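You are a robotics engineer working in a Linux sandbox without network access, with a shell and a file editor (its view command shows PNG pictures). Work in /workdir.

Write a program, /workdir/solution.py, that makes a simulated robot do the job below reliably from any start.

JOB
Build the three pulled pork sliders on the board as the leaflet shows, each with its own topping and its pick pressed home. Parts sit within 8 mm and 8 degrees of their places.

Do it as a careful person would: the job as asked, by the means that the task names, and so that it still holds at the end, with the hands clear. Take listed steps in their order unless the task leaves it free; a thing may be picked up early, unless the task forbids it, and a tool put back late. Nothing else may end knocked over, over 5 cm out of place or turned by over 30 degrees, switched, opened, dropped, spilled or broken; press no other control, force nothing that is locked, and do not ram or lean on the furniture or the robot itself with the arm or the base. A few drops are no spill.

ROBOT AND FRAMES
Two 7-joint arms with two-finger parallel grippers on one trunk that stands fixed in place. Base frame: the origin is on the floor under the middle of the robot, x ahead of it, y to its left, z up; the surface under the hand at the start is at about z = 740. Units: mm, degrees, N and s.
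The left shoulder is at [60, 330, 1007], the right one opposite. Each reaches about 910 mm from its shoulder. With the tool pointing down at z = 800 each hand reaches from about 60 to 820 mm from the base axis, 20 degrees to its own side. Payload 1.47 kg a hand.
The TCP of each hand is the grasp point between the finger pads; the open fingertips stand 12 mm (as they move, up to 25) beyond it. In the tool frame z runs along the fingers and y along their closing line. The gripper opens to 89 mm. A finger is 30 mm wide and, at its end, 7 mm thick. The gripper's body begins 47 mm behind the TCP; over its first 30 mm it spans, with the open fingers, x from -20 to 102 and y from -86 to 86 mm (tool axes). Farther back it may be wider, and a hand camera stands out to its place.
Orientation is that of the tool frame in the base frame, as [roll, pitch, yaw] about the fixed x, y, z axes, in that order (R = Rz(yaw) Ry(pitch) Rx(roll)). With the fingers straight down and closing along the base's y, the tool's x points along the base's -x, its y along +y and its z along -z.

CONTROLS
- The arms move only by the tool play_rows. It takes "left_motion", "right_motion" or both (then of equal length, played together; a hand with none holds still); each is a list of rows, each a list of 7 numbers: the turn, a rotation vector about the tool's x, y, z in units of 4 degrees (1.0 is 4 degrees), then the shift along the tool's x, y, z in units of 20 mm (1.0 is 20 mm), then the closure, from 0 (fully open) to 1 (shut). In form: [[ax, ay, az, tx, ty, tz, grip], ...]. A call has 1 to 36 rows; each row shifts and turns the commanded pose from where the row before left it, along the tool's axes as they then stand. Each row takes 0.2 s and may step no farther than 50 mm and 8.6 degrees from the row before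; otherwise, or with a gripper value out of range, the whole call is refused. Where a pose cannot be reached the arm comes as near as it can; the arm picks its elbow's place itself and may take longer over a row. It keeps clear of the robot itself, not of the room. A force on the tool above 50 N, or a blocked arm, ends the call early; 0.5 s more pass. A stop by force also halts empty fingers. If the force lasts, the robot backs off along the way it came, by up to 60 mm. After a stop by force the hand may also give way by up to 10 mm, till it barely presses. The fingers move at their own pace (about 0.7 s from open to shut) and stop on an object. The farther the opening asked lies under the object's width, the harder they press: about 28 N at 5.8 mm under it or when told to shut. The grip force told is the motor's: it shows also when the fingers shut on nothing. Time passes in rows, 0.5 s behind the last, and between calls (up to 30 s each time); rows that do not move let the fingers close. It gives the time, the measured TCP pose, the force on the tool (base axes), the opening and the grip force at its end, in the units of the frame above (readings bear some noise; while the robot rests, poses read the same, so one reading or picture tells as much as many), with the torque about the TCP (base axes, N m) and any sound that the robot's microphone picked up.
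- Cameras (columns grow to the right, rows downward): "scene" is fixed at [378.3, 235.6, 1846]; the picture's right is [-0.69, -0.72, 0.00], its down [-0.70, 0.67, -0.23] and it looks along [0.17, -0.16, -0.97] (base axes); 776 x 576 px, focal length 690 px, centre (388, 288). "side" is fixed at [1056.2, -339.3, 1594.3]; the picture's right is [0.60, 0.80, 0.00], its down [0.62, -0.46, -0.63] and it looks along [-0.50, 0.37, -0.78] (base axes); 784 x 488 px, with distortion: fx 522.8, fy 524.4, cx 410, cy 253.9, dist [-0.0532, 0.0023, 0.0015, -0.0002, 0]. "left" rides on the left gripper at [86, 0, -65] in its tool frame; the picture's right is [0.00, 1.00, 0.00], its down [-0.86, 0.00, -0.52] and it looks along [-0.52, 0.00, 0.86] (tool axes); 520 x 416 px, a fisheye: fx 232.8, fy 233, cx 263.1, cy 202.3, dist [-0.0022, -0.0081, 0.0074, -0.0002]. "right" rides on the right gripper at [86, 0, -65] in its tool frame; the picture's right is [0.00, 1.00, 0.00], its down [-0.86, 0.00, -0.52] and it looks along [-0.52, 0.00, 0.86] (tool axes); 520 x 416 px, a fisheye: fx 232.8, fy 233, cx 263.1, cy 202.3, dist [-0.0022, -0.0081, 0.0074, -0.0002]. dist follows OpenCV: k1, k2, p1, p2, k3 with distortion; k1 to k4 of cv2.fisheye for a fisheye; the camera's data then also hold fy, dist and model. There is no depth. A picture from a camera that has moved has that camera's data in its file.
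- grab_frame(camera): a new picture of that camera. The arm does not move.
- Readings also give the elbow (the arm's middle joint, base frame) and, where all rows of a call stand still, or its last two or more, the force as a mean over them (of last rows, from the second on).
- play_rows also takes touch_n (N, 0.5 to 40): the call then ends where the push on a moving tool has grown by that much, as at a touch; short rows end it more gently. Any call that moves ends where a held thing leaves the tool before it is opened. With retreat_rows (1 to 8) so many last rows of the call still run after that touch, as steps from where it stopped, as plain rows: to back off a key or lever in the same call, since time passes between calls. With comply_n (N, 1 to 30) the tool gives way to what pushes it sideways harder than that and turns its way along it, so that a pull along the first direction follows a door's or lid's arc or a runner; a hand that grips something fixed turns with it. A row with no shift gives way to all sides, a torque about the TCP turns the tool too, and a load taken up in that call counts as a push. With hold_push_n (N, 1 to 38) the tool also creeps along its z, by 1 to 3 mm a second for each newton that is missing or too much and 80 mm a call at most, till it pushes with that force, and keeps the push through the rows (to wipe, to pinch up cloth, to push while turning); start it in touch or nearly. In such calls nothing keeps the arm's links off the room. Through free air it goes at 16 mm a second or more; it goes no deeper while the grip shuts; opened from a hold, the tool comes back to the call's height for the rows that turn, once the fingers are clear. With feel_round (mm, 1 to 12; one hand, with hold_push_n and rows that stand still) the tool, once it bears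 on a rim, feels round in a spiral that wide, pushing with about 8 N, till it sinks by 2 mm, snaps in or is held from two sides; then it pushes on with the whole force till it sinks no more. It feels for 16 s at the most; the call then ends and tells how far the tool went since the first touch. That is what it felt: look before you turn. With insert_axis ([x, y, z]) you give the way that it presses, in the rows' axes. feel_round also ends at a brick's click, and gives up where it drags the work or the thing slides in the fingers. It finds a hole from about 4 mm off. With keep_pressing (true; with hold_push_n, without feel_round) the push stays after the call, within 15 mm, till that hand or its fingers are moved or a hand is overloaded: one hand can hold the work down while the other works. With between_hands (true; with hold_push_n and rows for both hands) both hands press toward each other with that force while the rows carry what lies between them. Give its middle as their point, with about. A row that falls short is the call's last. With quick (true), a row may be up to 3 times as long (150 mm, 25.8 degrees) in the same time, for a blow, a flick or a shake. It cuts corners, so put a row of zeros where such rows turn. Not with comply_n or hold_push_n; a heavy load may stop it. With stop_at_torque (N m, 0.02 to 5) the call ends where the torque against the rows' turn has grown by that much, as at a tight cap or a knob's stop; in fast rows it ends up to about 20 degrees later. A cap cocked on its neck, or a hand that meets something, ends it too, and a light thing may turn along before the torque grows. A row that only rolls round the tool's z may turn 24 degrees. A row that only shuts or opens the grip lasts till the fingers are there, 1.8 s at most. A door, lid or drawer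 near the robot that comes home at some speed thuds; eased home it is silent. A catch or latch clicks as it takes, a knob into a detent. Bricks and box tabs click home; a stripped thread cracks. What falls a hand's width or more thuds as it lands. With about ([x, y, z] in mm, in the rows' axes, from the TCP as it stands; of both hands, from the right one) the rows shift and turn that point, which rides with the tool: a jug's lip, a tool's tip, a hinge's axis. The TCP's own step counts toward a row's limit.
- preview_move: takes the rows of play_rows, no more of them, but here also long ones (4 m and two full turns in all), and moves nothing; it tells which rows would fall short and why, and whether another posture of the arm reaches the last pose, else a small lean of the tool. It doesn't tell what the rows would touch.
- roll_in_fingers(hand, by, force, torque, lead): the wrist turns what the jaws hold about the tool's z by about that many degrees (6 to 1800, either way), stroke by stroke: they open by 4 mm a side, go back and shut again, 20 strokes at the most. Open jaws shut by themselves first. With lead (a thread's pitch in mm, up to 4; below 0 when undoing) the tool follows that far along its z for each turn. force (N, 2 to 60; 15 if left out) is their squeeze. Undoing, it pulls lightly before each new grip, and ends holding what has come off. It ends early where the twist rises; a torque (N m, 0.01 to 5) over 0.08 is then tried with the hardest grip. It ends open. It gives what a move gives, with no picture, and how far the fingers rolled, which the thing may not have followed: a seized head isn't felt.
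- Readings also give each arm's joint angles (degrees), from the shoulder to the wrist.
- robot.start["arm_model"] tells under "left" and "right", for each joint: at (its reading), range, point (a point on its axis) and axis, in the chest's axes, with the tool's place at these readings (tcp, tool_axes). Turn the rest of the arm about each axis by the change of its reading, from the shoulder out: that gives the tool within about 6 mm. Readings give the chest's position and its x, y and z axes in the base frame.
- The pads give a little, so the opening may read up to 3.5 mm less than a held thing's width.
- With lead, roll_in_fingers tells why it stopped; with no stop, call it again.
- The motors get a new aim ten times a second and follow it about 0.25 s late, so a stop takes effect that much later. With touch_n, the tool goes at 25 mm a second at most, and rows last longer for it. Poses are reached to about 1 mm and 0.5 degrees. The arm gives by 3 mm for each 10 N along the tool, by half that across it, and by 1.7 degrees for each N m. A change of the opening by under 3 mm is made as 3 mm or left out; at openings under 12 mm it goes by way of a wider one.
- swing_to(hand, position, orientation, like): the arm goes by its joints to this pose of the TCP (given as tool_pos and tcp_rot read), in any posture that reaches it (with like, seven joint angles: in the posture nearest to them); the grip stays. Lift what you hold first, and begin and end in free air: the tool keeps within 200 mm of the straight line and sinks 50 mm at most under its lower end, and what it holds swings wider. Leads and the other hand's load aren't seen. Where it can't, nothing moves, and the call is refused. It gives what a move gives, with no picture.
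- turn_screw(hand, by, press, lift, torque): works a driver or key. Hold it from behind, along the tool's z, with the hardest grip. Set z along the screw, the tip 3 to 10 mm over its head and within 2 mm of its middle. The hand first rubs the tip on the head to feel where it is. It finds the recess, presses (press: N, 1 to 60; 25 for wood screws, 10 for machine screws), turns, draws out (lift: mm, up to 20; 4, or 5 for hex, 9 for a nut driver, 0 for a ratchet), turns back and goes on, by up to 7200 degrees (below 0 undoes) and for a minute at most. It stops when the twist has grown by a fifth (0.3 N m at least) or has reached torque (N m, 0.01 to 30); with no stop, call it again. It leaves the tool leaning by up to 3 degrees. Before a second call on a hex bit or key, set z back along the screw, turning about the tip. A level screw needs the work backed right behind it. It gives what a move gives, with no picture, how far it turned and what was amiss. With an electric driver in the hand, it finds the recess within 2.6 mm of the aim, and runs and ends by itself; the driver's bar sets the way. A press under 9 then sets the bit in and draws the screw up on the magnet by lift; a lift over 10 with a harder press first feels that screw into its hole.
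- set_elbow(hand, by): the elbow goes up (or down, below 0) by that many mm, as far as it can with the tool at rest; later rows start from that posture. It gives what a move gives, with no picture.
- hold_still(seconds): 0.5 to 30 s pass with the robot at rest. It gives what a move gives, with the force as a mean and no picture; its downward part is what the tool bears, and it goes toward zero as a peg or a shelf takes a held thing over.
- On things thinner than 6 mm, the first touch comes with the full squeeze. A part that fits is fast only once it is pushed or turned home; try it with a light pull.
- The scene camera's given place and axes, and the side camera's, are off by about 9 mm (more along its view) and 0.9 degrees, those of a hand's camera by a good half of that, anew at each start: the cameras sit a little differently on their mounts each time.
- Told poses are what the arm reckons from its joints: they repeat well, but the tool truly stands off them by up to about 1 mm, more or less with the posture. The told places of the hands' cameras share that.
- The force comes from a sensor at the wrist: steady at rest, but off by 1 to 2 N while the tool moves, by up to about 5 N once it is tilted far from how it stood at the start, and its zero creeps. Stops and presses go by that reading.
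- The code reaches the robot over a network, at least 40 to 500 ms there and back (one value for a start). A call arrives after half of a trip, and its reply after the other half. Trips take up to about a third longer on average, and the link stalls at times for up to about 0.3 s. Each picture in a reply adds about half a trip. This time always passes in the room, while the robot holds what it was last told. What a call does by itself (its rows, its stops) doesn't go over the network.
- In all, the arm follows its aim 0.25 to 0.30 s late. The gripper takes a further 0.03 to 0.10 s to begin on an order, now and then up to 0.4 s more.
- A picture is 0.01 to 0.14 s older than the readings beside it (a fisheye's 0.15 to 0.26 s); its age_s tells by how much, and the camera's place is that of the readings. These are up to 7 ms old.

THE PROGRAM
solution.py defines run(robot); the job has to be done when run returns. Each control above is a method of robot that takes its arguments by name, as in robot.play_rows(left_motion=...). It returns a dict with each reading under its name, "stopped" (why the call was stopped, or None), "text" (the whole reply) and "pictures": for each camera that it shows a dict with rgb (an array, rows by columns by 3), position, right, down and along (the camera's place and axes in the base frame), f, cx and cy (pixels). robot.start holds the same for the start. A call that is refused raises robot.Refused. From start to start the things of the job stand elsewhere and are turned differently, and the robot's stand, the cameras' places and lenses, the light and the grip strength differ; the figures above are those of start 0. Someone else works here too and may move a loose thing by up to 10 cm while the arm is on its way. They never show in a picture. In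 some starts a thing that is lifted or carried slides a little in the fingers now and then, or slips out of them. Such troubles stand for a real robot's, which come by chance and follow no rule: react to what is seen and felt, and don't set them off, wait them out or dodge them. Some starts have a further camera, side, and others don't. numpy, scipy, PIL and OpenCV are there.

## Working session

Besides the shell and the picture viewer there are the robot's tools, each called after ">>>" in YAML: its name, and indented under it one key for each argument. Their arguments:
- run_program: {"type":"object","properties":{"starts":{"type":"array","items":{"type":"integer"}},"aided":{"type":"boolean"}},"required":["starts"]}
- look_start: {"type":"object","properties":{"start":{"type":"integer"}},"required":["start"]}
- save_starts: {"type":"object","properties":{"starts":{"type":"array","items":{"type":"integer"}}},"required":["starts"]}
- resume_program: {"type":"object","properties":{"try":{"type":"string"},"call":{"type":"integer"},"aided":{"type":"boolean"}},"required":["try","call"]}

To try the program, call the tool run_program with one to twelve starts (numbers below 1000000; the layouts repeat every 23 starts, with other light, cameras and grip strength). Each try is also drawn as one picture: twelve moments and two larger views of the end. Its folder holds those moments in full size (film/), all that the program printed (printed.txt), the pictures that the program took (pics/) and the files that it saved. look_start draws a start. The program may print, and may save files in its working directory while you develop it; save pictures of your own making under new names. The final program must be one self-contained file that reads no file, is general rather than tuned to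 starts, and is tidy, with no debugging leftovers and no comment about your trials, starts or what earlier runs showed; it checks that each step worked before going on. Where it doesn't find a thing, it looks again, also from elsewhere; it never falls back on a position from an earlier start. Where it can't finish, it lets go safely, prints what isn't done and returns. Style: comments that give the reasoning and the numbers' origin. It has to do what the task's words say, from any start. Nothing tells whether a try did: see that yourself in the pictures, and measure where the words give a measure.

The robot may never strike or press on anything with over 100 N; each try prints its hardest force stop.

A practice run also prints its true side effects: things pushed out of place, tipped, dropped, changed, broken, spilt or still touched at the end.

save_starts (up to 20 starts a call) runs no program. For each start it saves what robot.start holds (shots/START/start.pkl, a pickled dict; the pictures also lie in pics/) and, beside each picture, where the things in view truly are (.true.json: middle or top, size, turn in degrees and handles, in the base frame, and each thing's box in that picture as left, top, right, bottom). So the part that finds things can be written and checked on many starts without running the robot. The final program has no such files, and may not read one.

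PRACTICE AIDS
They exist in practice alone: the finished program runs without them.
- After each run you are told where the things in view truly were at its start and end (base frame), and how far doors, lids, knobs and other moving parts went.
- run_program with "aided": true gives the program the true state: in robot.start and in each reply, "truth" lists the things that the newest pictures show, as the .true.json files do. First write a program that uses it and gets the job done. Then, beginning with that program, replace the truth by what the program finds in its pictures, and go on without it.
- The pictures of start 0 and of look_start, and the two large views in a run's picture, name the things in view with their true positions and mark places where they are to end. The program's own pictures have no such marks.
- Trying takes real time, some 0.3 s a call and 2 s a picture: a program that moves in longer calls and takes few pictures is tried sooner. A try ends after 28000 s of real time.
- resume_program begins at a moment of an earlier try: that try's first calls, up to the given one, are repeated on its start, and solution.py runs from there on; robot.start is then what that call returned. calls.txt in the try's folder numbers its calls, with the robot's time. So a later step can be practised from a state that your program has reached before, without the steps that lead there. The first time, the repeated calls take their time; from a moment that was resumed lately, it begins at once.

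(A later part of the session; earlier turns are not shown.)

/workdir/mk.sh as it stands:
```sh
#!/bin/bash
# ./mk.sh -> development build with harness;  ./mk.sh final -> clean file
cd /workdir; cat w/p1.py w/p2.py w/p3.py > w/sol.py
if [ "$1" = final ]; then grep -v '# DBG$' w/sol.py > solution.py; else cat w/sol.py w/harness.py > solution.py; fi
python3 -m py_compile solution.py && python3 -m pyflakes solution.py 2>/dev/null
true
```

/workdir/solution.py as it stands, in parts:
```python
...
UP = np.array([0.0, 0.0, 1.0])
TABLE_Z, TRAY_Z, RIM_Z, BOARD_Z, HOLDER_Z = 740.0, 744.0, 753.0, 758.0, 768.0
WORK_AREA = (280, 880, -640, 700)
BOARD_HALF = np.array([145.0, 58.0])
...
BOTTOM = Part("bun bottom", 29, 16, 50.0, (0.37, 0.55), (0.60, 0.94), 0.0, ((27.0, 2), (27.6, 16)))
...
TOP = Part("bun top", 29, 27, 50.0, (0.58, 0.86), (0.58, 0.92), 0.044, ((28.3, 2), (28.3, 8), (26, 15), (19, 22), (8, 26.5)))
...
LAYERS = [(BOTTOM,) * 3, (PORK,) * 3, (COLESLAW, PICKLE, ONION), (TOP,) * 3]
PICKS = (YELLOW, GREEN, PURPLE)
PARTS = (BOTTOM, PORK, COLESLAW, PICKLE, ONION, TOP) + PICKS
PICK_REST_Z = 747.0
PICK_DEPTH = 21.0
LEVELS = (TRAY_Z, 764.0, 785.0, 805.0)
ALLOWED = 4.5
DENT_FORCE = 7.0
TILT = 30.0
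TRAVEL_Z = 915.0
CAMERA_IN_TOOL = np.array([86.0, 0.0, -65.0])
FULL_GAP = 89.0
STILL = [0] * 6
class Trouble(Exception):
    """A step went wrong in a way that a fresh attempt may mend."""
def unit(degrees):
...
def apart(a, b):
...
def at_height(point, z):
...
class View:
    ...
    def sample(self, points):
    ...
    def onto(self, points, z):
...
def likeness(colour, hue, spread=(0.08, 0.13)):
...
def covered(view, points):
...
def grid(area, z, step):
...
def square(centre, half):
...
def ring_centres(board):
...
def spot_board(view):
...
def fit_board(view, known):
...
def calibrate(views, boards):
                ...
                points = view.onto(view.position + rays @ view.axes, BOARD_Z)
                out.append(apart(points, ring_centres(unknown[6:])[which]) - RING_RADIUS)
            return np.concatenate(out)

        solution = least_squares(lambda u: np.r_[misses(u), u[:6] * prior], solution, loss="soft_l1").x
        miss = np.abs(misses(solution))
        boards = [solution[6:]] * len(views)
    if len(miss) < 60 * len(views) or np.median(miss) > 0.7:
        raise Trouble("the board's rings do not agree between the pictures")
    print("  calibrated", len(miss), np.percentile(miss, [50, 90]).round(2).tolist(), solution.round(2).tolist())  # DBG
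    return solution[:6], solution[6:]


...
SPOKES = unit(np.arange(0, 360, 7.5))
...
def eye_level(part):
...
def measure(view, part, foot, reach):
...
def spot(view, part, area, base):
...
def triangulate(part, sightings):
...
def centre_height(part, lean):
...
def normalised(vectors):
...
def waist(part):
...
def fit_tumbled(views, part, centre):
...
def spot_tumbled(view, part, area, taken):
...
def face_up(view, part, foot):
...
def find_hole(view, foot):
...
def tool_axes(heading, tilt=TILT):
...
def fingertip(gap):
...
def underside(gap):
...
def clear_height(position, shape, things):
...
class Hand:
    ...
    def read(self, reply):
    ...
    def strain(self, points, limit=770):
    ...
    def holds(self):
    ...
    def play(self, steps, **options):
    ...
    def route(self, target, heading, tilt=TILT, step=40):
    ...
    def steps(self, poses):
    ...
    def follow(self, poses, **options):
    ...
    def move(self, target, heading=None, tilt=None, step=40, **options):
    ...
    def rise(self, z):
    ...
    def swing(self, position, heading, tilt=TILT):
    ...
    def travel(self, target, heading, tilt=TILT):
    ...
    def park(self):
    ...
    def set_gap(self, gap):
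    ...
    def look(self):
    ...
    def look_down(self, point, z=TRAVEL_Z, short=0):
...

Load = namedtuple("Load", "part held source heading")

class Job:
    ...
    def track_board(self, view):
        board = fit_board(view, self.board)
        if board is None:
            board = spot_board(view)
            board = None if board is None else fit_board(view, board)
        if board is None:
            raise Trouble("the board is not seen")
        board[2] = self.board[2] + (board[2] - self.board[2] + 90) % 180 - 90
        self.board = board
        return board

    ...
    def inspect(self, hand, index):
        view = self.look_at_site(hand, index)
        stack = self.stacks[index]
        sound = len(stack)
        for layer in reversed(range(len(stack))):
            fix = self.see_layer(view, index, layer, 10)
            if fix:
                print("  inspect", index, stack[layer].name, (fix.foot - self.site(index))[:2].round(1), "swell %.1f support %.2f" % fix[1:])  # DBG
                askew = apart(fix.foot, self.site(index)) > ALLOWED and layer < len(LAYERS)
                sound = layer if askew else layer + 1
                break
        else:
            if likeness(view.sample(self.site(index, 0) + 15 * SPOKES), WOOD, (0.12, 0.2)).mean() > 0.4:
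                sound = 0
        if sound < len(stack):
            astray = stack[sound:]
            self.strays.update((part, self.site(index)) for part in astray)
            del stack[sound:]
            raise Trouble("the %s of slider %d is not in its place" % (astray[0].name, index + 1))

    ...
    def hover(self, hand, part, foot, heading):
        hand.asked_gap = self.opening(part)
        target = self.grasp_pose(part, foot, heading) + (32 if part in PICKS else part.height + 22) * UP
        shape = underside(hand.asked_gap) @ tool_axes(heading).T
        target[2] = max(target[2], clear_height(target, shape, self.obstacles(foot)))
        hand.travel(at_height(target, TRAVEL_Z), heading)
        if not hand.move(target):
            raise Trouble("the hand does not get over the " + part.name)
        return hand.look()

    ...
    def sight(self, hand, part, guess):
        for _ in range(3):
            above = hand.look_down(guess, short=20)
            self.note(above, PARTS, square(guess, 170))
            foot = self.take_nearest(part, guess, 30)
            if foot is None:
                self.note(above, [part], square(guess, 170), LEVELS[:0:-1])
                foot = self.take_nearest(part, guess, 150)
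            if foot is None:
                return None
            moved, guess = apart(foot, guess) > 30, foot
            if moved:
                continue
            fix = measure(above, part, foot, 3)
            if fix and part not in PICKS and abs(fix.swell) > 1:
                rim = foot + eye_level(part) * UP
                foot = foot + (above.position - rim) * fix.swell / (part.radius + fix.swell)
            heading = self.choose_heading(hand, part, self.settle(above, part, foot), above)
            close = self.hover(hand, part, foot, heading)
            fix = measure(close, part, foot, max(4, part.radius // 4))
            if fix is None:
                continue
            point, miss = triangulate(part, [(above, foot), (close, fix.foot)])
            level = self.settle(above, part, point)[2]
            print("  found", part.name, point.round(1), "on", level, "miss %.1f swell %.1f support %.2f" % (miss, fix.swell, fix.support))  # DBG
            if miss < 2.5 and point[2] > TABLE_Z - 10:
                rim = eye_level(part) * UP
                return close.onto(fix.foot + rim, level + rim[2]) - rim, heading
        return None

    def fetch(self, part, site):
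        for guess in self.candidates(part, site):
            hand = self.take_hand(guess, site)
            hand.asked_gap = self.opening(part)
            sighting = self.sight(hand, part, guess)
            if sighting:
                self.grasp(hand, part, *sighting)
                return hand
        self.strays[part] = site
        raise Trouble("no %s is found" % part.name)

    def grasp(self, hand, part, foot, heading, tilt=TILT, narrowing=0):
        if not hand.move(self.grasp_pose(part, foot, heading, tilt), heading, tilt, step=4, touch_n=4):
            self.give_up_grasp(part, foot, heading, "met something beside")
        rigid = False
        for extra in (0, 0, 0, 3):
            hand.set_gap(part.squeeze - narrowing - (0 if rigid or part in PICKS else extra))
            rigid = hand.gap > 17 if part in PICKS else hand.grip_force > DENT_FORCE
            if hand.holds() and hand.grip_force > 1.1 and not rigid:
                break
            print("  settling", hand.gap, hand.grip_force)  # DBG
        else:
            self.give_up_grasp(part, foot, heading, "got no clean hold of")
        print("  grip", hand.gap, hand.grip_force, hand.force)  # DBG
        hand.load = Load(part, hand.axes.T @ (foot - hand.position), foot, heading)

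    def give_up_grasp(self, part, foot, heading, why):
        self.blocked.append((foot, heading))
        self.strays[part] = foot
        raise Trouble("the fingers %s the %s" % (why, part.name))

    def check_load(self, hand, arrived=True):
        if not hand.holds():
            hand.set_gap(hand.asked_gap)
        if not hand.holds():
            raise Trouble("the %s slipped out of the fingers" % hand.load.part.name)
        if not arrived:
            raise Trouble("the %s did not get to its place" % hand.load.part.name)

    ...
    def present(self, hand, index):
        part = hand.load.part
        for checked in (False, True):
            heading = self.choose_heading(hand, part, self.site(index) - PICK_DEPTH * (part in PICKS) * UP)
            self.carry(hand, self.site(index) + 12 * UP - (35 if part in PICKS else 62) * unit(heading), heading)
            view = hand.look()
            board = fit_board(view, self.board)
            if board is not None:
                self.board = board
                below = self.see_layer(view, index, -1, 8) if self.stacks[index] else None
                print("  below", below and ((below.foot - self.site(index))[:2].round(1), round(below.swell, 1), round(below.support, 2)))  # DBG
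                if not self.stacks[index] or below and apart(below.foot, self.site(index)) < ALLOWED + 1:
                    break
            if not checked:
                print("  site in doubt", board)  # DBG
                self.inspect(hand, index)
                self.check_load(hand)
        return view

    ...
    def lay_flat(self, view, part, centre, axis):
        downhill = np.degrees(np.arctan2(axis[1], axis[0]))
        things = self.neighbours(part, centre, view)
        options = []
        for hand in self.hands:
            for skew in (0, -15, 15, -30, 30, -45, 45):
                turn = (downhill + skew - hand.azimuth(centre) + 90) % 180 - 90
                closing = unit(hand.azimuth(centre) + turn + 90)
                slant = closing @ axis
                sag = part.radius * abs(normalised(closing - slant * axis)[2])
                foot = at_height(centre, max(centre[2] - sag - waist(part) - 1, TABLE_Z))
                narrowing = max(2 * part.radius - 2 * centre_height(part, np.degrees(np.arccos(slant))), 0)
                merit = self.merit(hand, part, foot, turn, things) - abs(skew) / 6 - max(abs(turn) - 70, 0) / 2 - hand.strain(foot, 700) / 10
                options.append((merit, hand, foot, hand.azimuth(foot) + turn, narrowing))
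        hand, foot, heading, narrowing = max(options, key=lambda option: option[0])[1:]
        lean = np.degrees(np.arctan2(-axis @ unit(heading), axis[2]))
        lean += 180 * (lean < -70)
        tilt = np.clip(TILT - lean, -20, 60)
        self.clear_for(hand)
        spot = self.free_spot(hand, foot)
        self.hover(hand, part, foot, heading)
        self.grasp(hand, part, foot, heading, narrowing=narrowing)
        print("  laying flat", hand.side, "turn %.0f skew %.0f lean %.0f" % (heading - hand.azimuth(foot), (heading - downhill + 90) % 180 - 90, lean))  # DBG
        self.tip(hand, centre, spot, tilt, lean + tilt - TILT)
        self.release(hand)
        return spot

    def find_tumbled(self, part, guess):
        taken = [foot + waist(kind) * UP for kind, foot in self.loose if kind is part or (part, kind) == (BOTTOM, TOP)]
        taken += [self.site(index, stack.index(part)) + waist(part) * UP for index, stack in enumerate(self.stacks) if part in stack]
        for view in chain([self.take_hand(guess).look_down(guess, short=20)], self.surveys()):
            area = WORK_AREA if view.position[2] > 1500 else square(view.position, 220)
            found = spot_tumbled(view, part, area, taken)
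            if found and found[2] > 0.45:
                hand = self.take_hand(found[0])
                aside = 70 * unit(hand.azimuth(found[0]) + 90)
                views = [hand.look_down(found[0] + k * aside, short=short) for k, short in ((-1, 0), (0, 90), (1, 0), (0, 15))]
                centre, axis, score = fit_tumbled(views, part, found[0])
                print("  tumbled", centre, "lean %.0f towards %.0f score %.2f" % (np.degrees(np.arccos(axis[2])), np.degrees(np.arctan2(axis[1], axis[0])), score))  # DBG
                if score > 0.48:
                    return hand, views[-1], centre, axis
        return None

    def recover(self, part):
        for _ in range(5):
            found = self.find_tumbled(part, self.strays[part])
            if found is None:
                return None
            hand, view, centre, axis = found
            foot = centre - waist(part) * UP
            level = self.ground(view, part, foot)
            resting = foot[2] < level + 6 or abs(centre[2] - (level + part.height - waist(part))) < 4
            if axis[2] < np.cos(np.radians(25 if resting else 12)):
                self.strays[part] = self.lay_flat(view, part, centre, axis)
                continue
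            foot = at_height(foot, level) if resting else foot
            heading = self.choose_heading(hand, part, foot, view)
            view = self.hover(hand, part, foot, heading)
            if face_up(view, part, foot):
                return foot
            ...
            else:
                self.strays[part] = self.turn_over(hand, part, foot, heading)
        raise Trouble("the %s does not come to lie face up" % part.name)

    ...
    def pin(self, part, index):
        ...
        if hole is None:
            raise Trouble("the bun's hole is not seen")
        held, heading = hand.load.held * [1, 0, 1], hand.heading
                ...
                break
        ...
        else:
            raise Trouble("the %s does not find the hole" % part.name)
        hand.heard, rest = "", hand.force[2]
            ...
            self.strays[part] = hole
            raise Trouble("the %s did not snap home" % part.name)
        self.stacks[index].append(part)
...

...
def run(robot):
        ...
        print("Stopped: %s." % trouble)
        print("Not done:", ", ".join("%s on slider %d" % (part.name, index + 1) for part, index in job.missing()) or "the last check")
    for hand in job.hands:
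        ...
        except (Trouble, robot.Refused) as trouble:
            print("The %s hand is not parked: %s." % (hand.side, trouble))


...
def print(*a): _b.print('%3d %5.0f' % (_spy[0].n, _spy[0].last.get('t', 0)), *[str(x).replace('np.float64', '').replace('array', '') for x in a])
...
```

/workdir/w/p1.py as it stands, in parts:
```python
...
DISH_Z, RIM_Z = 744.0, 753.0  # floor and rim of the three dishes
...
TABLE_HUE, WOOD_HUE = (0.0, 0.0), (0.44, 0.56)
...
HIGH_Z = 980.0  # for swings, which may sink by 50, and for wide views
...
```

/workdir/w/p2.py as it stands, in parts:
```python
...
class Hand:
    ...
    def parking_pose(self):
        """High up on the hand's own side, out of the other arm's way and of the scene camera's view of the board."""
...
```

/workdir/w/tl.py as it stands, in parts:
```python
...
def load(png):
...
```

```bash
cd /workdir && cat > w/p3.py <<'EOF'
# ---------------------------------------------------------------- the job

# held: the part's foot in the tool's axes. source, heading: where and how it was picked up.
Load = namedtuple("Load", "part held source heading")


def opening(part):
    """7 to spare on either side, which still fits between a part and its dish's rim; 10 for a pick."""
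    return 2 * part.radius + (20 if part in PICKS else 14)


def grasp_pose(part, foot, heading, tilt=TILT):
    """Where the TCP goes, by the closed fingers' lowest corner.

    The pads rise ahead of that corner, so it goes a little behind the part's middle: 1.5 over the floor for food, and
    7 under the head for a pick, which leaves more of the stem free than goes into the bun.
    """
    behind = 4 if part in PICKS else (45 - tilt) / 5
    corner = foot + (39 if part in PICKS else 1.5) * UP - behind * unit(heading)
    return corner - tool_axes(heading, tilt) @ [-15, 0, fingertip(max(part.squeeze, 14))]


class Job:
    def __init__(self, robot):
        self.robot = robot
        self.hands = [Hand(robot, "left"), Hand(robot, "right")]
        self.board = None
        self.stacks = [[], [], []]  # the parts built into each slider, from the left
        self.loose = []  # (part, foot) of the unused parts, as last seen
        self.strays = {}  # part: where it was dropped or left askew
        self.blocked = []  # (foot, heading) of grasps that failed

    # -- sharing the table between the arms

    def clear_for(self, hand):
        for other in self.hands:
            if other is not hand:
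                other.park()

    def take_hand(self, *points):
        """The hand that reaches all the points best. Only one arm works at a time, so the other is parked."""
        hand = min(self.hands, key=lambda hand: (hand.strain(np.array(points)), apart(points[0], hand.shoulder)))
        self.clear_for(hand)
        return hand

    def surveys(self):
        """Wide views for a search: the scene camera's, then the hands' from the middle of the table outward."""
        self.clear_for(None)
        yield View(self.robot.grab_frame(camera="scene")["pictures"]["scene"])
        for x, y in ((540, 0), (560, -260), (560, 300), (700, 0), (660, -450), (660, 500),
                     (420, 80), (480, -520), (480, 560)):
            point = np.array([x, y, TABLE_Z])
            yield self.take_hand(point).look_down(point, HIGH_Z + 10)

    # -- the board and what is built on it

    def site(self, index, layers=None):
        """Where the foot of a slider's next layer belongs, or that of the layer with this number."""
        level = BOARD_Z + sum(part.height for part in self.stacks[index][:layers] if part not in PICKS)
        return at_height(ring_centres(self.board)[index], level)

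    def track_board(self, view):
        """Follows the board, which may have been moved. Its ends are alike, so the yaw nearest the last one is kept."""
        board = fit_board(view, self.board)
        if board is None:
            board = spot_board(view)
            board = None if board is None else fit_board(view, board)
        if board is None:
            raise Trouble("the board is not seen")
        board[2] = self.board[2] + (board[2] - self.board[2] + 90) % 180 - 90
        self.board = board

    def find_board(self):
        for view in self.surveys():
            board = spot_board(view)
            if board is None:
                continue
            self.board = board - [0, 0, 180]  # the yaw points to the robot's right, so slider 0 is the left one
            if not self.loose:
                self.note(view, PARTS, WORK_AREA)
            try:
                for hand in self.hands[::-1]:  # the left hand last, as it stays on for the buns
                    self.calibrate_hand(hand)
                return
            except Trouble as trouble:
                print("Looking again: %s." % trouble)
        raise Trouble("the board is not found")

    def calibrate_hand(self, hand):
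        """Only views at different headings and tilts tell an error of the mount from one of the board's pose."""
        self.clear_for(hand)
        hand.mount = np.zeros(6)
        self.track_board(hand.look_down(at_height(self.board, BOARD_Z), 960, 20))
        views, boards = [], []
        for ring, turn, tilt, distance in ((0, 0, TILT, 200), (2, 0, TILT, 200), (1, 0, 50, 230),
                                           (1, -40, TILT, 250), (1, 40, TILT, 250)):
            point = ring_centres(self.board)[ring]
            heading = hand.azimuth(point) + turn
            camera = point - distance * tool_axes(heading, tilt - TILT)[:, 2] - 20 * unit(heading)
            target = camera - tool_axes(heading, tilt) @ CAMERA_IN_TOOL
            if (hand.swing if turn else hand.move)(target, heading, tilt):
                view = hand.look()
                board = fit_board(view, self.board)
                if board is not None:
                    views.append(view)
                    boards.append(board)
        if len(views) < 4:
            raise Trouble("there are too few views of the board")
        hand.mount, self.board = calibrate(views, boards)
        hand.rise(HIGH_Z)
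        hand.swing(at_height(hand.position, HIGH_Z), hand.azimuth(hand.position))

    def look_at_site(self, hand, index):
        """A view from straight over a slider; from higher up if the board is not found in it."""
        for z in (TRAVEL_Z, TRAVEL_Z, HIGH_Z + 10, HIGH_Z + 10):
            aim = self.site(index)
            view = hand.look_down(aim, z, 10)
            try:
                self.track_board(view)
            except Trouble:
                continue
            if apart(aim, self.site(index)) < 25:
                return view
        raise Trouble("the board is not seen")

    def see_layer(self, view, index, layer, reach):
        part = self.stacks[index][layer]
        if part in PICKS:
            bun = self.see_layer(view, index, layer - 1, reach)
            return bun and measure(view, part, bun.foot + (TOP.height - PICK_DEPTH) * UP, 4)
        return measure(view, part, self.site(index, layer), reach)

    def inspect(self, hand, index):
        """Checks a slider from above. Parts that are missing or askew are struck off, to be fetched again."""
        view = self.look_at_site(hand, index)
        stack = self.stacks[index]
        sound = len(stack)
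        for layer in reversed(range(len(stack))):
            fix = self.see_layer(view, index, layer, 10)
            if fix:
                print("  inspect", index, stack[layer].name, (fix.foot - self.site(index))[:2].round(1), "swell %.1f support %.2f" % fix[1:])  # DBG
                askew = apart(fix.foot, self.site(index)) > ALLOWED and stack[layer] not in PICKS
                sound = layer if askew else layer + 1
                break
        else:
            if likeness(view.sample(self.site(index, 0) + 15 * SPOKES), WOOD_HUE, (0.12, 0.2)).mean() > 0.4:
                sound = 0  # the ring is bare
        if sound < len(stack):
            astray = stack[sound:]
            self.strays.update((part, self.site(index)) for part in astray)
            del stack[sound:]
            raise Trouble("the %s of slider %d is not in its place" % (astray[0].name, index + 1))

    # -- keeping track of the loose parts

    def note(self, view, parts, area, levels=(DISH_Z,)):
        """Remembers the parts that lie in view, but not those in line with a slider that already has their kind."""
        for part in parts:
            built = [self.site(index) for index in range(3) if part in self.stacks[index]]
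            for level in levels:
                for foot in spot(view, part, area, level + (PICK_REST_Z - DISH_Z) * (part in PICKS)):
                    seen_at = foot + eye_level(part) * UP
                    if all(apart(view.onto(seen_at, z), site) > 25 for site in built
                           for z in (BOARD_Z + BOTTOM.height, site[2], site[2] + 35)):
                        self.forget(part, foot)
                        self.loose.append((part, foot))

    def forget(self, part, foot):
        """Two parts of a kind lie over 50 apart, so anything nearer is the same one, seen by another camera."""
        self.loose = [(kind, other) for kind, other in self.loose if kind is not part or apart(other, foot) > 40]

    def take_nearest(self, part, point, within=np.inf):
        feet = [foot for kind, foot in self.loose if kind is part and apart(foot, point) < within]
        if not feet:
            return None
        foot = min(feet, key=lambda foot: apart(foot, point))
        self.forget(part, foot)
        return foot

    def candidates(self, part, near):
        """Places to look for a part: a stray one first, so that none is left lying; then those seen; then a search."""
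        if part in self.strays:
            guess = self.strays[part] if part in PICKS else self.recover(part)
            del self.strays[part]
            if guess is not None:
                yield guess
        views = self.surveys()
        for _ in range(12):
            while (foot := self.take_nearest(part, near)) is None:
                view = next(views, None)
                if view is None:
                    return
                self.note(view, [part], WORK_AREA, LEVELS[1::-1])
            yield foot

    def ground(self, view, part, foot):
        """The height at which a part would rest here: on a slider, the board, the holder, the table or a dish."""
        for index in range(3):
            if apart(foot, self.site(index)) < BOTTOM.radius:
                return self.site(index)[2] - PICK_DEPTH * (part in PICKS)
        on_board = np.abs(unit(self.board[2] + np.array([0, 90])) @ (foot - at_height(self.board, 0))) < BOARD_HALF
        if on_board.all():
            return BOARD_Z
        if part in PICKS:
            return PICK_REST_Z
        around = view.sample(at_height(foot, TABLE_Z) + (part.radius + 8) * SPOKES)
        return TABLE_Z if likeness(around, TABLE_HUE).mean() > 0.4 else DISH_Z

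    def settle(self, view, part, foot):
        """A height from pictures is good to a few mm, so the ground's is taken where the two agree."""
        level = self.ground(view, part, foot)
        return at_height(foot, level) if abs(foot[2] - level) < 7 else foot

    # -- finding room for the gripper

    def obstacles(self, but=None):
        """Rows of (x, y, radius, top) for the loose parts, the picks' holder and the sliders, but the one at but."""
        things = [(*foot[:2], part.radius, foot[2] + part.height) for part, foot in self.loose]
        things += [(*foot[:2], 28, HOLDER_Z) for part, foot in self.loose if part in PICKS]
        for index, stack in enumerate(self.stacks):
            site = self.site(index)
            if stack and (but is None or apart(site, but) > 30):
                things.append((*site[:2], BOTTOM.radius, site[2]))
                if stack[-1] in PICKS:
                    things.append((*site[:2], 9, site[2] + stack[-1].height - PICK_DEPTH))
        return np.array(things).reshape(-1, 4)

    def neighbours(self, part, foot, view=None):
        """The obstacles for a grasp. A dropped part may lie against anything, so those in the picture are added."""
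        things = self.obstacles(foot)
        level = view and self.ground(view, part, foot)
        if level not in (TABLE_Z, DISH_Z):
            return things
        points = grid(square(foot, 60), RIM_Z - 3, 4)
        taken, clearance = covered(view, points), apart(points, foot) - part.radius
        if level == DISH_Z:  # only the dish's rim, where it is in the fingers' sweep: they must not pinch it too
            taken &= ~binary_erosion(taken, border_value=1) & (clearance > -3) & (clearance < 17)
        else:
            taken &= clearance > 5
        return np.vstack([things, *[(x, y, 3, RIM_Z) for x, y, _ in points[taken]]])

    def merit(self, hand, part, foot, turn, things):
        """Rates a grasp that is turned from the arm's own direction by the room that the closing gripper has.

        6 of room is plenty, and a lack of the last 2 counts threefold. Turning costs a little; a failed way, much.
        """
        heading = hand.azimuth(foot) + turn
        sweep = np.vstack([underside(gap) for gap in np.linspace(2 * part.radius, opening(part), 3)])
        points = (grasp_pose(part, foot, heading) + sweep @ tool_axes(heading).T)[:, None]
        room = np.maximum(apart(points, things) - things[:, 2], points[..., 2] - things[:, 3]).min(initial=6)
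        failed = sum(apart(foot, place) < 20 and abs(heading - other) < 20 for place, other in self.blocked)
        return room + 2 * min(room - 2, 0) - abs(turn) / 30 - 12 * failed

    def choose_heading(self, hand, part, foot, view=None):
        things = self.neighbours(part, foot, view)
        turn = max(range(-75, 76, 15), key=lambda turn: self.merit(hand, part, foot, turn, things))
        return hand.azimuth(foot) + turn

    def free_spot(self, hand, stray):
        """A bare spot of the table near a stray part, at a reach where the tool can lean both ways."""
        view = hand.look_down(hand.shoulder + 420 * unit(0) + TABLE_Z * UP, HIGH_Z + 10)
        things = self.obstacles()
        own = 36 * (stray[2] == TABLE_Z)  # the stray part is no obstacle to itself
        offsets = grid((-150, 151, -60, 61), 0, 10)  # what the gripper sweeps; the part itself needs the middle 130

        def clutter(place):
            points = place + offsets[..., :2] @ unit(hand.azimuth(place) + np.array([0, 90]))
            taken = covered(view, points) & (apart(points, stray) > own)
            crowded = (apart(points[..., None, :], things) < things[:, 2] + 30).any(-1)
            weight = np.where(np.abs(offsets[..., 0]) < 65, 10, 1)
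            return (weight * taken + 10 * crowded).sum() + apart(place, stray) / 10

        return min((hand.shoulder + reach * unit(azimuth) + TABLE_Z * UP
                    for reach in (450, 480, 510) for azimuth in range(-56, 57, 4)), key=clutter)

    # -- picking up

    def hover(self, hand, part, foot, heading):
        """Brings the open fingers just over a part and takes the last picture before the grasp."""
        hand.asked_gap = opening(part)
        target = grasp_pose(part, foot, heading) + (32 if part in PICKS else part.height + 22) * UP
        shape = underside(hand.asked_gap) @ tool_axes(heading).T
        target[2] = max(target[2], clear_height(target, shape, self.obstacles(foot)))
        hand.travel(at_height(target, TRAVEL_Z), heading)
        if not hand.move(target):
            raise Trouble("the hand does not get over the " + part.name)
        return hand.look()

    def sight(self, hand, part, guess):
        """Locates a part from above and from close by. Gives (foot, heading) with the hand over it, or None."""
        for _ in range(3):
            above = hand.look_down(guess, short=20)
            area = square(guess, 170)  # the part may have been moved by 100
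            self.note(above, PARTS, area)
            foot = self.take_nearest(part, guess, 30)
            if foot is None:
                self.note(above, [part], area, LEVELS[:0:-1])
                foot = self.take_nearest(part, guess, 150)
            if foot is None:
                return None
            moved, guess = apart(foot, guess) > 30, foot
            if moved:
                continue
            fix = measure(above, part, foot, 3)
            if fix and part not in PICKS and abs(fix.swell) > 1:  # what looks larger lies nearer the camera
                foot = foot + (above.position - foot - eye_level(part) * UP) * fix.swell / (part.radius + fix.swell)
            heading = self.choose_heading(hand, part, self.settle(above, part, foot), above)
            close = self.hover(hand, part, foot, heading)
            fix = measure(close, part, foot, max(4, part.radius // 4))
            if fix is None:
                continue
            point, miss = triangulate(part, [(above, foot), (close, fix.foot)])
            level = self.settle(above, part, point)[2]
            print("  found", part.name, point.round(1), "on", level, "miss %.1f swell %.1f support %.2f" % (miss, fix.swell, fix.support))  # DBG
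            if miss < 2.5 and point[2] > TABLE_Z - 10:  # else the part has moved between the two pictures
                rim = eye_level(part) * UP
                return close.onto(fix.foot + rim, level + rim[2]) - rim, heading
        return None

    def grasp(self, hand, part, foot, heading, tilt=TILT, narrowing=0):
        """Goes down by touch and closes. A slanting part is narrower between the fingers, by narrowing."""
        if not hand.move(grasp_pose(part, foot, heading, tilt), heading, tilt, step=4, touch_n=4):
            self.give_up_grasp(part, foot, heading, "met something beside")
        caught = False
        for tighter in (0, 0, 0, 3):  # the fingers may need a while to come to rest; 3 is their smallest step
            hand.set_gap(part.squeeze - narrowing - (0 if caught or part in PICKS else tighter))
            # Too wide for a pick's head, or too hard for food: something else is between the fingers as well.
            caught = hand.gap > 17 if part in PICKS else hand.grip_force > DENT_FORCE
            if hand.holds() and hand.grip_force > 1.1 and not caught:
                print("  grip", hand.gap, hand.grip_force, hand.force)  # DBG
                hand.load = Load(part, hand.axes.T @ (foot - hand.position), foot, heading)
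                return
            print("  settling", hand.gap, hand.grip_force)  # DBG
        self.give_up_grasp(part, foot, heading, "got no clean hold of")

    def give_up_grasp(self, part, foot, heading, why):
        self.blocked.append((foot, heading))
        self.strays[part] = foot
        raise Trouble("the fingers %s the %s" % (why, part.name))

    def fetch(self, part, site):
        """Finds and grips a part, with a hand that also reaches the site. Gives that hand."""
        for guess in self.candidates(part, site):
            hand = self.take_hand(guess, site)
            hand.asked_gap = opening(part)
            sighting = self.sight(hand, part, guess)
            if sighting:
                self.grasp(hand, part, *sighting)
                return hand
        self.strays[part] = site  # the next attempt searches for one that does not lie flat
        raise Trouble("no %s is found" % part.name)

    # -- carrying and setting down

    def check_load(self, hand, arrived=True):
        if not hand.holds():
            hand.set_gap(hand.asked_gap)  # so light a grip can read as none for a moment: read it again at rest
        if not hand.holds():
            raise Trouble("the %s slipped out of the fingers" % hand.load.part.name)
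        if not arrived:
            raise Trouble("the %s did not get to its place" % hand.load.part.name)

    def carry(self, hand, foot, heading, tilt=TILT, hang=0):
        """Carries the load no higher than the things on the way ask, so that a slip is only a short fall.

        hang is how far a slanting load reaches down below its foot.
        """
        part, held = hand.load[:2]
        things = self.obstacles()
        shape = np.vstack([underside(hand.gap), held + (part.radius * SPOKES[::4] - hang * UP) @ hand.axes])
        target = foot - tool_axes(heading, tilt) @ held
        floor = (HOLDER_Z if part in PICKS else BOARD_Z) + 7 + hang - (hand.axes @ held)[2]
        poses = [(hand.position, hand.axes)] + hand.route(at_height(target, hand.position[2]), heading, tilt, 25)
        heights = [max(floor, clear_height(position, shape @ axes.T, things)) for position, axes in poses]
        heights[-1] = max(heights[-1], target[2])
        heights = maximum_filter1d(heights, 3)  # up a step early and down a step late, as the arm cuts corners
        path = [(at_height(position, z), axes) for (position, axes), z in zip(poses, heights)]
        self.check_load(hand, hand.follow(path))

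    def present(self, hand, index):
        """Holds the load just short of its slider, where one picture shows the load, the slider and the board."""
        part, stack = hand.load.part, self.stacks[index]
        short = 35 if part in PICKS else 62  # the load's radius and the slider's, and a little more
        for inspected in (False, True):
            heading = self.choose_heading(hand, part, self.site(index) - PICK_DEPTH * (part in PICKS) * UP)
            self.carry(hand, self.site(index) + 12 * UP - short * unit(heading), heading)
            view = hand.look()
            board = fit_board(view, self.board)
            if board is not None:
                self.board = board
                below = self.see_layer(view, index, -1, 8) if stack else None
                print("  below", below and ((below.foot - self.site(index))[:2].round(1), round(below.swell, 1), round(below.support, 2)))  # DBG
                if not stack or below and apart(below.foot, self.site(index)) < ALLOWED + 1:
                    break
            if not inspected:  # the board or the layer below is not where it was: look from above
                print("  site in doubt", board)  # DBG
                self.inspect(hand, index)
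                self.check_load(hand)
        return view

    def lower(self, hand, foot):
        """Sets the load down. It is let go 1.5 above its place or at a touch, so that it presses no dent."""
        target = foot - hand.axes @ hand.load.held
        self.check_load(hand, hand.move(at_height(target, hand.position[2]), step=25))
        self.check_load(hand, hand.move(target + 10 * UP, step=15))
        hand.move(target + 1.5 * UP, step=2, touch_n=4)
        self.release(hand)

    def release(self, hand):
        hand.set_gap(opening(hand.load.part) - 2)
        hand.load = None

    # -- getting a dropped part back

    def find_tumbled(self, part, guess):
        """Searches near guess, then everywhere. Gives (hand, view, centre, axis) of a stray part, or None."""
        # A bun bottom's underside has the hue of a bun top, so the tops are left out for it, too.
        taken = [foot + waist(kind) * UP for kind, foot in self.loose if kind is part or (part, kind) == (BOTTOM, TOP)]
        taken += [self.site(index, stack.index(part)) + waist(part) * UP
                  for index, stack in enumerate(self.stacks) if part in stack]
        for view in chain([self.take_hand(guess).look_down(guess, short=20)], self.surveys()):
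            from_scene = view.position[2] > 1500
            found = spot_tumbled(view, part, WORK_AREA if from_scene else square(view.position, 220), taken)
            if found and found[2] > 0.45:  # a true part scores 0.55 to 0.8, a mere patch of its hue about 0.3
                # One view leaves the height and the sense of the lean open; views from three sides settle them.
                hand = self.take_hand(found[0])
                aside = 70 * unit(hand.azimuth(found[0]) + 90)
                views = [hand.look_down(found[0] + k * aside, short=short)
                         for k, short in ((-1, 0), (0, 90), (1, 0), (0, 15))]
                centre, axis, score = fit_tumbled(views, part, found[0])
                print("  tumbled", centre, "lean %.0f towards %.0f score %.2f" % (np.degrees(np.arccos(axis[2])), np.degrees(np.arctan2(axis[1], axis[0])), score))  # DBG
                if score > 0.48:
                    return hand, views[-1], centre, axis
        return None

    def tip(self, hand, centre, place, tilt, lean):
        """Takes the part gripped at centre to place, turns the tool to tilt and stands the part down, so leaning."""
        part, held = hand.load.part, (centre - hand.position) @ hand.axes
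        self.check_load(hand, hand.move(hand.position + 30 * UP, step=15))
        above = place + 55 * UP  # room for the part and the fingers to turn
        self.carry(hand, above, hand.azimuth(place), hand.tilt, 20)
        hand.move(above - tool_axes(hand.heading, tilt) @ held, tilt=tilt)
        self.check_load(hand)
        hand.move(place + (centre_height(part, lean) - 0.5) * UP - hand.axes @ held, step=4, touch_n=3)

    def lay_flat(self, view, part, centre, axis):
        """Grips a leaning part across its level diameter and lays it on a free spot. Gives where it then lies."""
        downhill = np.degrees(np.arctan2(axis[1], axis[0]))
        things = self.neighbours(part, centre, view)
        options = []
        for hand in self.hands:
            for skew in (0, -15, 15, -30, 30, -45, 45):  # off that diameter, where there is no room on it
                turn = (downhill + skew - hand.azimuth(centre) + 90) % 180 - 90
                closing = unit(hand.azimuth(centre) + turn + 90)
                slant = closing @ axis
                sag = part.radius * abs(normalised(closing - slant * axis)[2])  # of the lower finger's point of touch
                foot = at_height(centre, max(centre[2] - sag - waist(part) - 1, TABLE_Z))
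                narrowing = max(2 * part.radius - 2 * centre_height(part, np.degrees(np.arccos(slant))), 0)
                awkward = abs(skew) / 6 + max(abs(turn) - 70, 0) / 2 + hand.strain(foot, 700) / 10
                options.append((self.merit(hand, part, foot, turn, things) - awkward,
                                hand, foot, hand.azimuth(foot) + turn, narrowing))
        hand, foot, heading, narrowing = max(options, key=lambda option: option[0])[1:]
        # The tool undoes as much of the lean as it can near the table; the part falls the rest of the way.
        lean = np.degrees(np.arctan2(-axis @ unit(heading), axis[2]))
        lean += 180 * (lean < -70)
        tilt = np.clip(TILT - lean, -20, 60)
        self.clear_for(hand)
        place = self.free_spot(hand, foot)
        self.hover(hand, part, foot, heading)
        self.grasp(hand, part, foot, heading, narrowing=narrowing)
        print("  laying flat", hand.side, "turn %.0f skew %.0f lean %.0f" % (heading - hand.azimuth(foot), (heading - downhill + 90) % 180 - 90, lean))  # DBG
        self.tip(hand, centre, place, tilt, lean + tilt - TILT)
        self.release(hand)
        return place

    def turn_over(self, hand, part, foot, heading):
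        """Turns a part that lies face down, on a free spot. Gives about where it then lies.

        Near the table the tool can only turn from a tilt of 60 to one of -30. That stands the part on its edge; a push
        by its radius then leans it over its foot, so that it falls face up.
        """
        place = self.free_spot(hand, foot)
        self.hover(hand, part, foot, heading)
        self.grasp(hand, part, foot, heading)
        self.carry(hand, place + 15 * UP, hand.azimuth(place), hang=10)
        self.lower(hand, place)
        self.strays[part] = place
        hand.rise(HIGH_Z)
        hand.swing(hand.position, hand.heading)  # the wrist needs its whole range now
        self.hover(hand, part, place, hand.heading)
        self.grasp(hand, part, place, hand.heading, 60)
        self.tip(hand, place + part.height / 2 * UP, place, -30, 90)
        hand.follow([(hand.position + push * unit(hand.heading) - press * UP, hand.axes)
                     for push, press in np.linspace((0, 2), (28, 4), 8)])
        self.release(hand)
        return place + 35 * unit(hand.heading)

    def recover(self, part):
        """Gets a stray part to lie flat and face up. Gives its foot, or None if there is no such part."""
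        for _ in range(5):
            found = self.find_tumbled(part, self.strays[part])
            if found is None:
                return None
            hand, view, centre, axis = found
            foot = centre - waist(part) * UP
            level = self.ground(view, part, foot)
            # The height is fitted better than the lean: a part that is as low as a flat one cannot lean much.
            resting = foot[2] < level + 6 or abs(centre[2] - (level + part.height - waist(part))) < 4
            if axis[2] < np.cos(np.radians(25 if resting else 12)):
                self.strays[part] = self.lay_flat(view, part, centre, axis)
                continue
            foot = at_height(foot, level) if resting else foot
            heading = self.choose_heading(hand, part, foot, view)
            view = self.hover(hand, part, foot, heading)
            if face_up(view, part, foot):
                return foot
            if part is BOTTOM and find_hole(view, foot) is not None:
                self.loose.append((TOP, foot))  # not the stray at all, but a bun top
            else:
                self.strays[part] = self.turn_over(hand, part, foot, heading)
        raise Trouble("the %s does not come to lie face up" % part.name)

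    def put_back(self, hand):
        """Returns the load to where it came from, or to a free spot if that was on the board."""
        part, _, source, heading = hand.load
        self.strays[part] = source
        try:
            if source[2] > RIM_Z and part not in PICKS:
                source = self.strays[part] = self.free_spot(hand, source)
                heading = hand.azimuth(source)
            self.carry(hand, source + 30 * UP, heading)
            self.lower(hand, source)
        except Trouble:
            if hand.holds():  # no way there: go straight down until the load rests on something
                hand.move(hand.position - 200 * UP, step=4, touch_n=3)

    def let_go(self, hand):
        """Leaves the hand empty, open and in free air, and notes where to look for what it had."""
        if hand.load and hand.holds():
            self.put_back(hand)
        if hand.load:
            self.strays[hand.load.part] = hand.position + hand.axes @ hand.load.held
            self.release(hand)
        if hand.asked_gap < hand.gap + 5 and hand.position[2] < TRAVEL_Z - 10:
            hand.set_gap(min(hand.gap + 14, FULL_GAP))
        hand.rise(TRAVEL_Z)

    # -- the leaflet's steps

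    def seat(self, part, index):
        """Lays one layer on a slider."""
        hand = self.fetch(part, self.site(index))
        view = self.present(hand, index)
        reckoned = hand.position + hand.axes @ hand.load.held
        fix = measure(view, part, reckoned, 9)
        print("  held", fix and ((fix.foot - reckoned) @ tool_axes(hand.heading, 0), round(fix.swell, 1), round(fix.support, 2)), hand.gap, hand.grip_force)  # DBG
        # Between the fingers the part is measured to 2.5 only, so anything beyond that is a slide in the grip.
        if fix and fix.support > 0.7 and apart(fix.foot, reckoned) > 3:
            hand.load = hand.load._replace(held=hand.axes.T @ (fix.foot - hand.position))
        self.lower(hand, self.site(index))
        self.stacks[index].append(part)
        self.inspect(hand, index)

    def enter_hole(self, hand, hole):
        """Feels for the hole with the pick's point. Gives the TCP's place for the point at the hole's mouth."""
        held, heading = hand.load.held * [1, 0, 1], hand.heading  # the fingers have centred the pick between them
        for ahead, aside in ((0, 0), (3, 0), (-3, 0), (0, 3), (0, -3), (6, 0), (-6, 0)):
            mouth = hole + ahead * unit(heading) + aside * unit(heading + 90) - hand.axes @ held
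            self.check_load(hand, hand.move(at_height(mouth, hand.position[2]), step=20))
            hand.move(mouth + 8 * UP, step=10)
            hand.move(mouth - 8 * UP, step=1, touch_n=2.5)  # far too light to dent the crown
            print("  poke", hole.round(1), ahead, aside, (mouth - hand.position).round(1), hand.force)  # DBG
            if mouth[2] - hand.position[2] > 6:
                return mouth
            hand.move(hand.position + 6 * UP)
        raise Trouble("the %s does not find the hole" % hand.load.part.name)

    def press_home(self, hand, mouth):
        """Pushes the pick straight down and tells whether it was heard to snap, which takes 9 to 13 N."""
        hand.heard, rest = "", hand.force[2]
        hand.move(mouth - (PICK_DEPTH - 3) * UP, step=2, touch_n=4)
        # The arm gives by 3 mm for 10 N, so each step of 1.5 adds 5 N at the most.
        while not hand.heard and hand.force[2] - rest < 16 and mouth[2] - hand.position[2] < PICK_DEPTH + 10:
            height = hand.position[2]
            hand.play([*hand.steps([(at_height(mouth, height - 1.5), hand.axes)]), STILL])
            if hand.position[2] > height - 0.1 and hand.force[2] - rest < 2:
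                break  # neither deeper nor harder: the arm can go no farther
        print("  pressed", hand.heard, hand.force, rest, (mouth - hand.position).round(1))  # DBG
        return bool(hand.heard)

    def pin(self, part, index):
        """Presses a slider's pick home."""
        hand = self.fetch(part, self.site(index))
        self.check_load(hand, hand.move(hand.position + (HOLDER_Z - PICK_REST_Z + 5) * UP, step=6))
        view = self.present(hand, index)
        bun = self.see_layer(view, index, -1, 8)
        hole = bun and find_hole(view, bun.foot)
        if hole is None:
            raise Trouble("the bun's hole is not seen")
        home = self.press_home(hand, self.enter_hole(hand, hole))
        self.release(hand)
        if not home:
            self.strays[part] = hole
            raise Trouble("the %s did not snap home" % part.name)
        self.stacks[index].append(part)
        self.inspect(hand, index)

    def missing(self):
        """The steps still to do, in the leaflet's order. The far slider comes first, to reach over no higher one."""
        order = range(3) if self.board is None else np.argsort(-ring_centres(self.board)[:, 0])
        return [(parts[index], index) for layer, parts in enumerate(LAYERS + [PICKS])
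                for index in order if len(self.stacks[index]) <= layer]

    def prepare(self):
        for hand in self.hands:
            hand.swing(*hand.parking_pose())
        self.find_board()

    def build(self):
        """Does the next missing step until none is left and a last look confirms it. A step gets seven attempts."""
        self.prepare()
        setbacks = []
        while True:
            step = next(iter(self.missing()), None)
            try:
                if step is None:
                    for index in range(3):
                        self.inspect(self.take_hand(self.site(index)), index)
                    return
                (self.pin if step[0] in PICKS else self.seat)(*step)
            except (Trouble, self.robot.Refused) as trouble:
                print("Setback: %s." % trouble)
                for hand in self.hands:
                    self.let_go(hand)
                setbacks.append(step)
                if setbacks.count(step) == 7:
                    raise


def run(robot):
    job = Job(robot)
    try:
        job.build()
        print("The three sliders are built.")
    except (Trouble, robot.Refused) as trouble:
        left = ["the %s of slider %d" % (part.name, index + 1) for part, index in job.missing()]
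        print("Stopped: %s. Not done: %s." % (trouble, ", ".join(left) or "the last check"))
    for hand in job.hands:
        try:
            job.let_go(hand)
            hand.park()
        except (Trouble, robot.Refused) as trouble:
            print("The %s hand is not parked: %s." % (hand.side, trouble))
EOF
./mk.sh final; awk 'length>120{print FILENAME": "FNR": "length}' solution.py; wc solution.py; grep -n 'TRAY_Z\|WOOD\b\|self.opening\|self.grasp_pose\|inspect_all' solution.py; python3 - <<'E'
import ast,builtins
src=open('/workdir/solution.py').read(); t=ast.parse(src)
import symtable
top=symtable.symtable(src,'s','exec'); g={s.get_name() for s in top.get_symbols() if s.is_assigned() or s.is_imported() or s.is_namespace()}
def walk(tb):
    for s in tb.get_symbols():
        if s.is_global() and s.is_referenced() and s.get_name() not in g and not hasattr(builtins,s.get_name()): print('undefined',tb.get_name(),s.get_name())
        if tb.get_type()=='function' and s.is_local() and not s.is_referenced() and s.get_name() not in('_','self') and not any(s.get_name() in [f.get_name() for f in c.get_symbols() if f.is_free()] for c in tb.get_children()): print('unused',tb.get_name(),s.get_name())
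        if tb.get_type()=='function' and s.is_local() and s.get_name() in g: print('shadow',tb.get_name(),s.get_name())
    for c in tb.get_children(): walk(c)
walk(top)
names=[n.id for n in ast.walk(t) if isinstance(n,ast.Name) and isinstance(n.ctx,ast.Load)]
print([n for n in g if n not in names])
E
```

```text
 1313  8993 69597 solution.py
unused across lines
unused across side
unused genexpr .0
unused fit_board along
unused genexpr .0
unused silhouette view
unused silhouette z
unused name_colour colour
unused genexpr .0
unused genexpr .0
unused either_side colour
unused either_side slack
unused genexpr .0
unused genexpr .0
unused underside finger
unused genexpr .0
unused genexpr .0
unused genexpr .0
unused genexpr .0
unused forget part
unused forget foot
unused take_nearest within
unused genexpr .0
unused genexpr .0
unused carry things
unused carry shape
unused carry floor
unused find_tumbled aside
unused missing order
['run']
```

```bash
cd /workdir && python3 - <<'E'
import sys; sys.path.insert(0,'w')
from tl import *
print([int(np.mean([t['centre'][1] for t in things(s) if 'bun bottom' in t['name']])) for s in range(23)])
E
./mk.sh; cat > ok.py <<'E'
# usage: ok.py RUN  -> summary of setbacks of each try
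import sys,glob,re
for f in sorted(glob.glob(f'/workdir/runs/{sys.argv[1]}_*/printed.txt')):
    L=[l.rstrip() for l in open(f)]
    print(f.split('/')[3],[re.sub(r'\s+',' ',l)[:90] for l in L if re.search('Setback|Stopped|again|built|Error|parked',l)])
E
mv ok.py w/
```

```text
[440, 348, 423, 335, 345, 347, 300, 345, 373, 365, 372, 430, 384, 348, 347, 345, 452, 449, 381, 389, 407, 431, 297]
```

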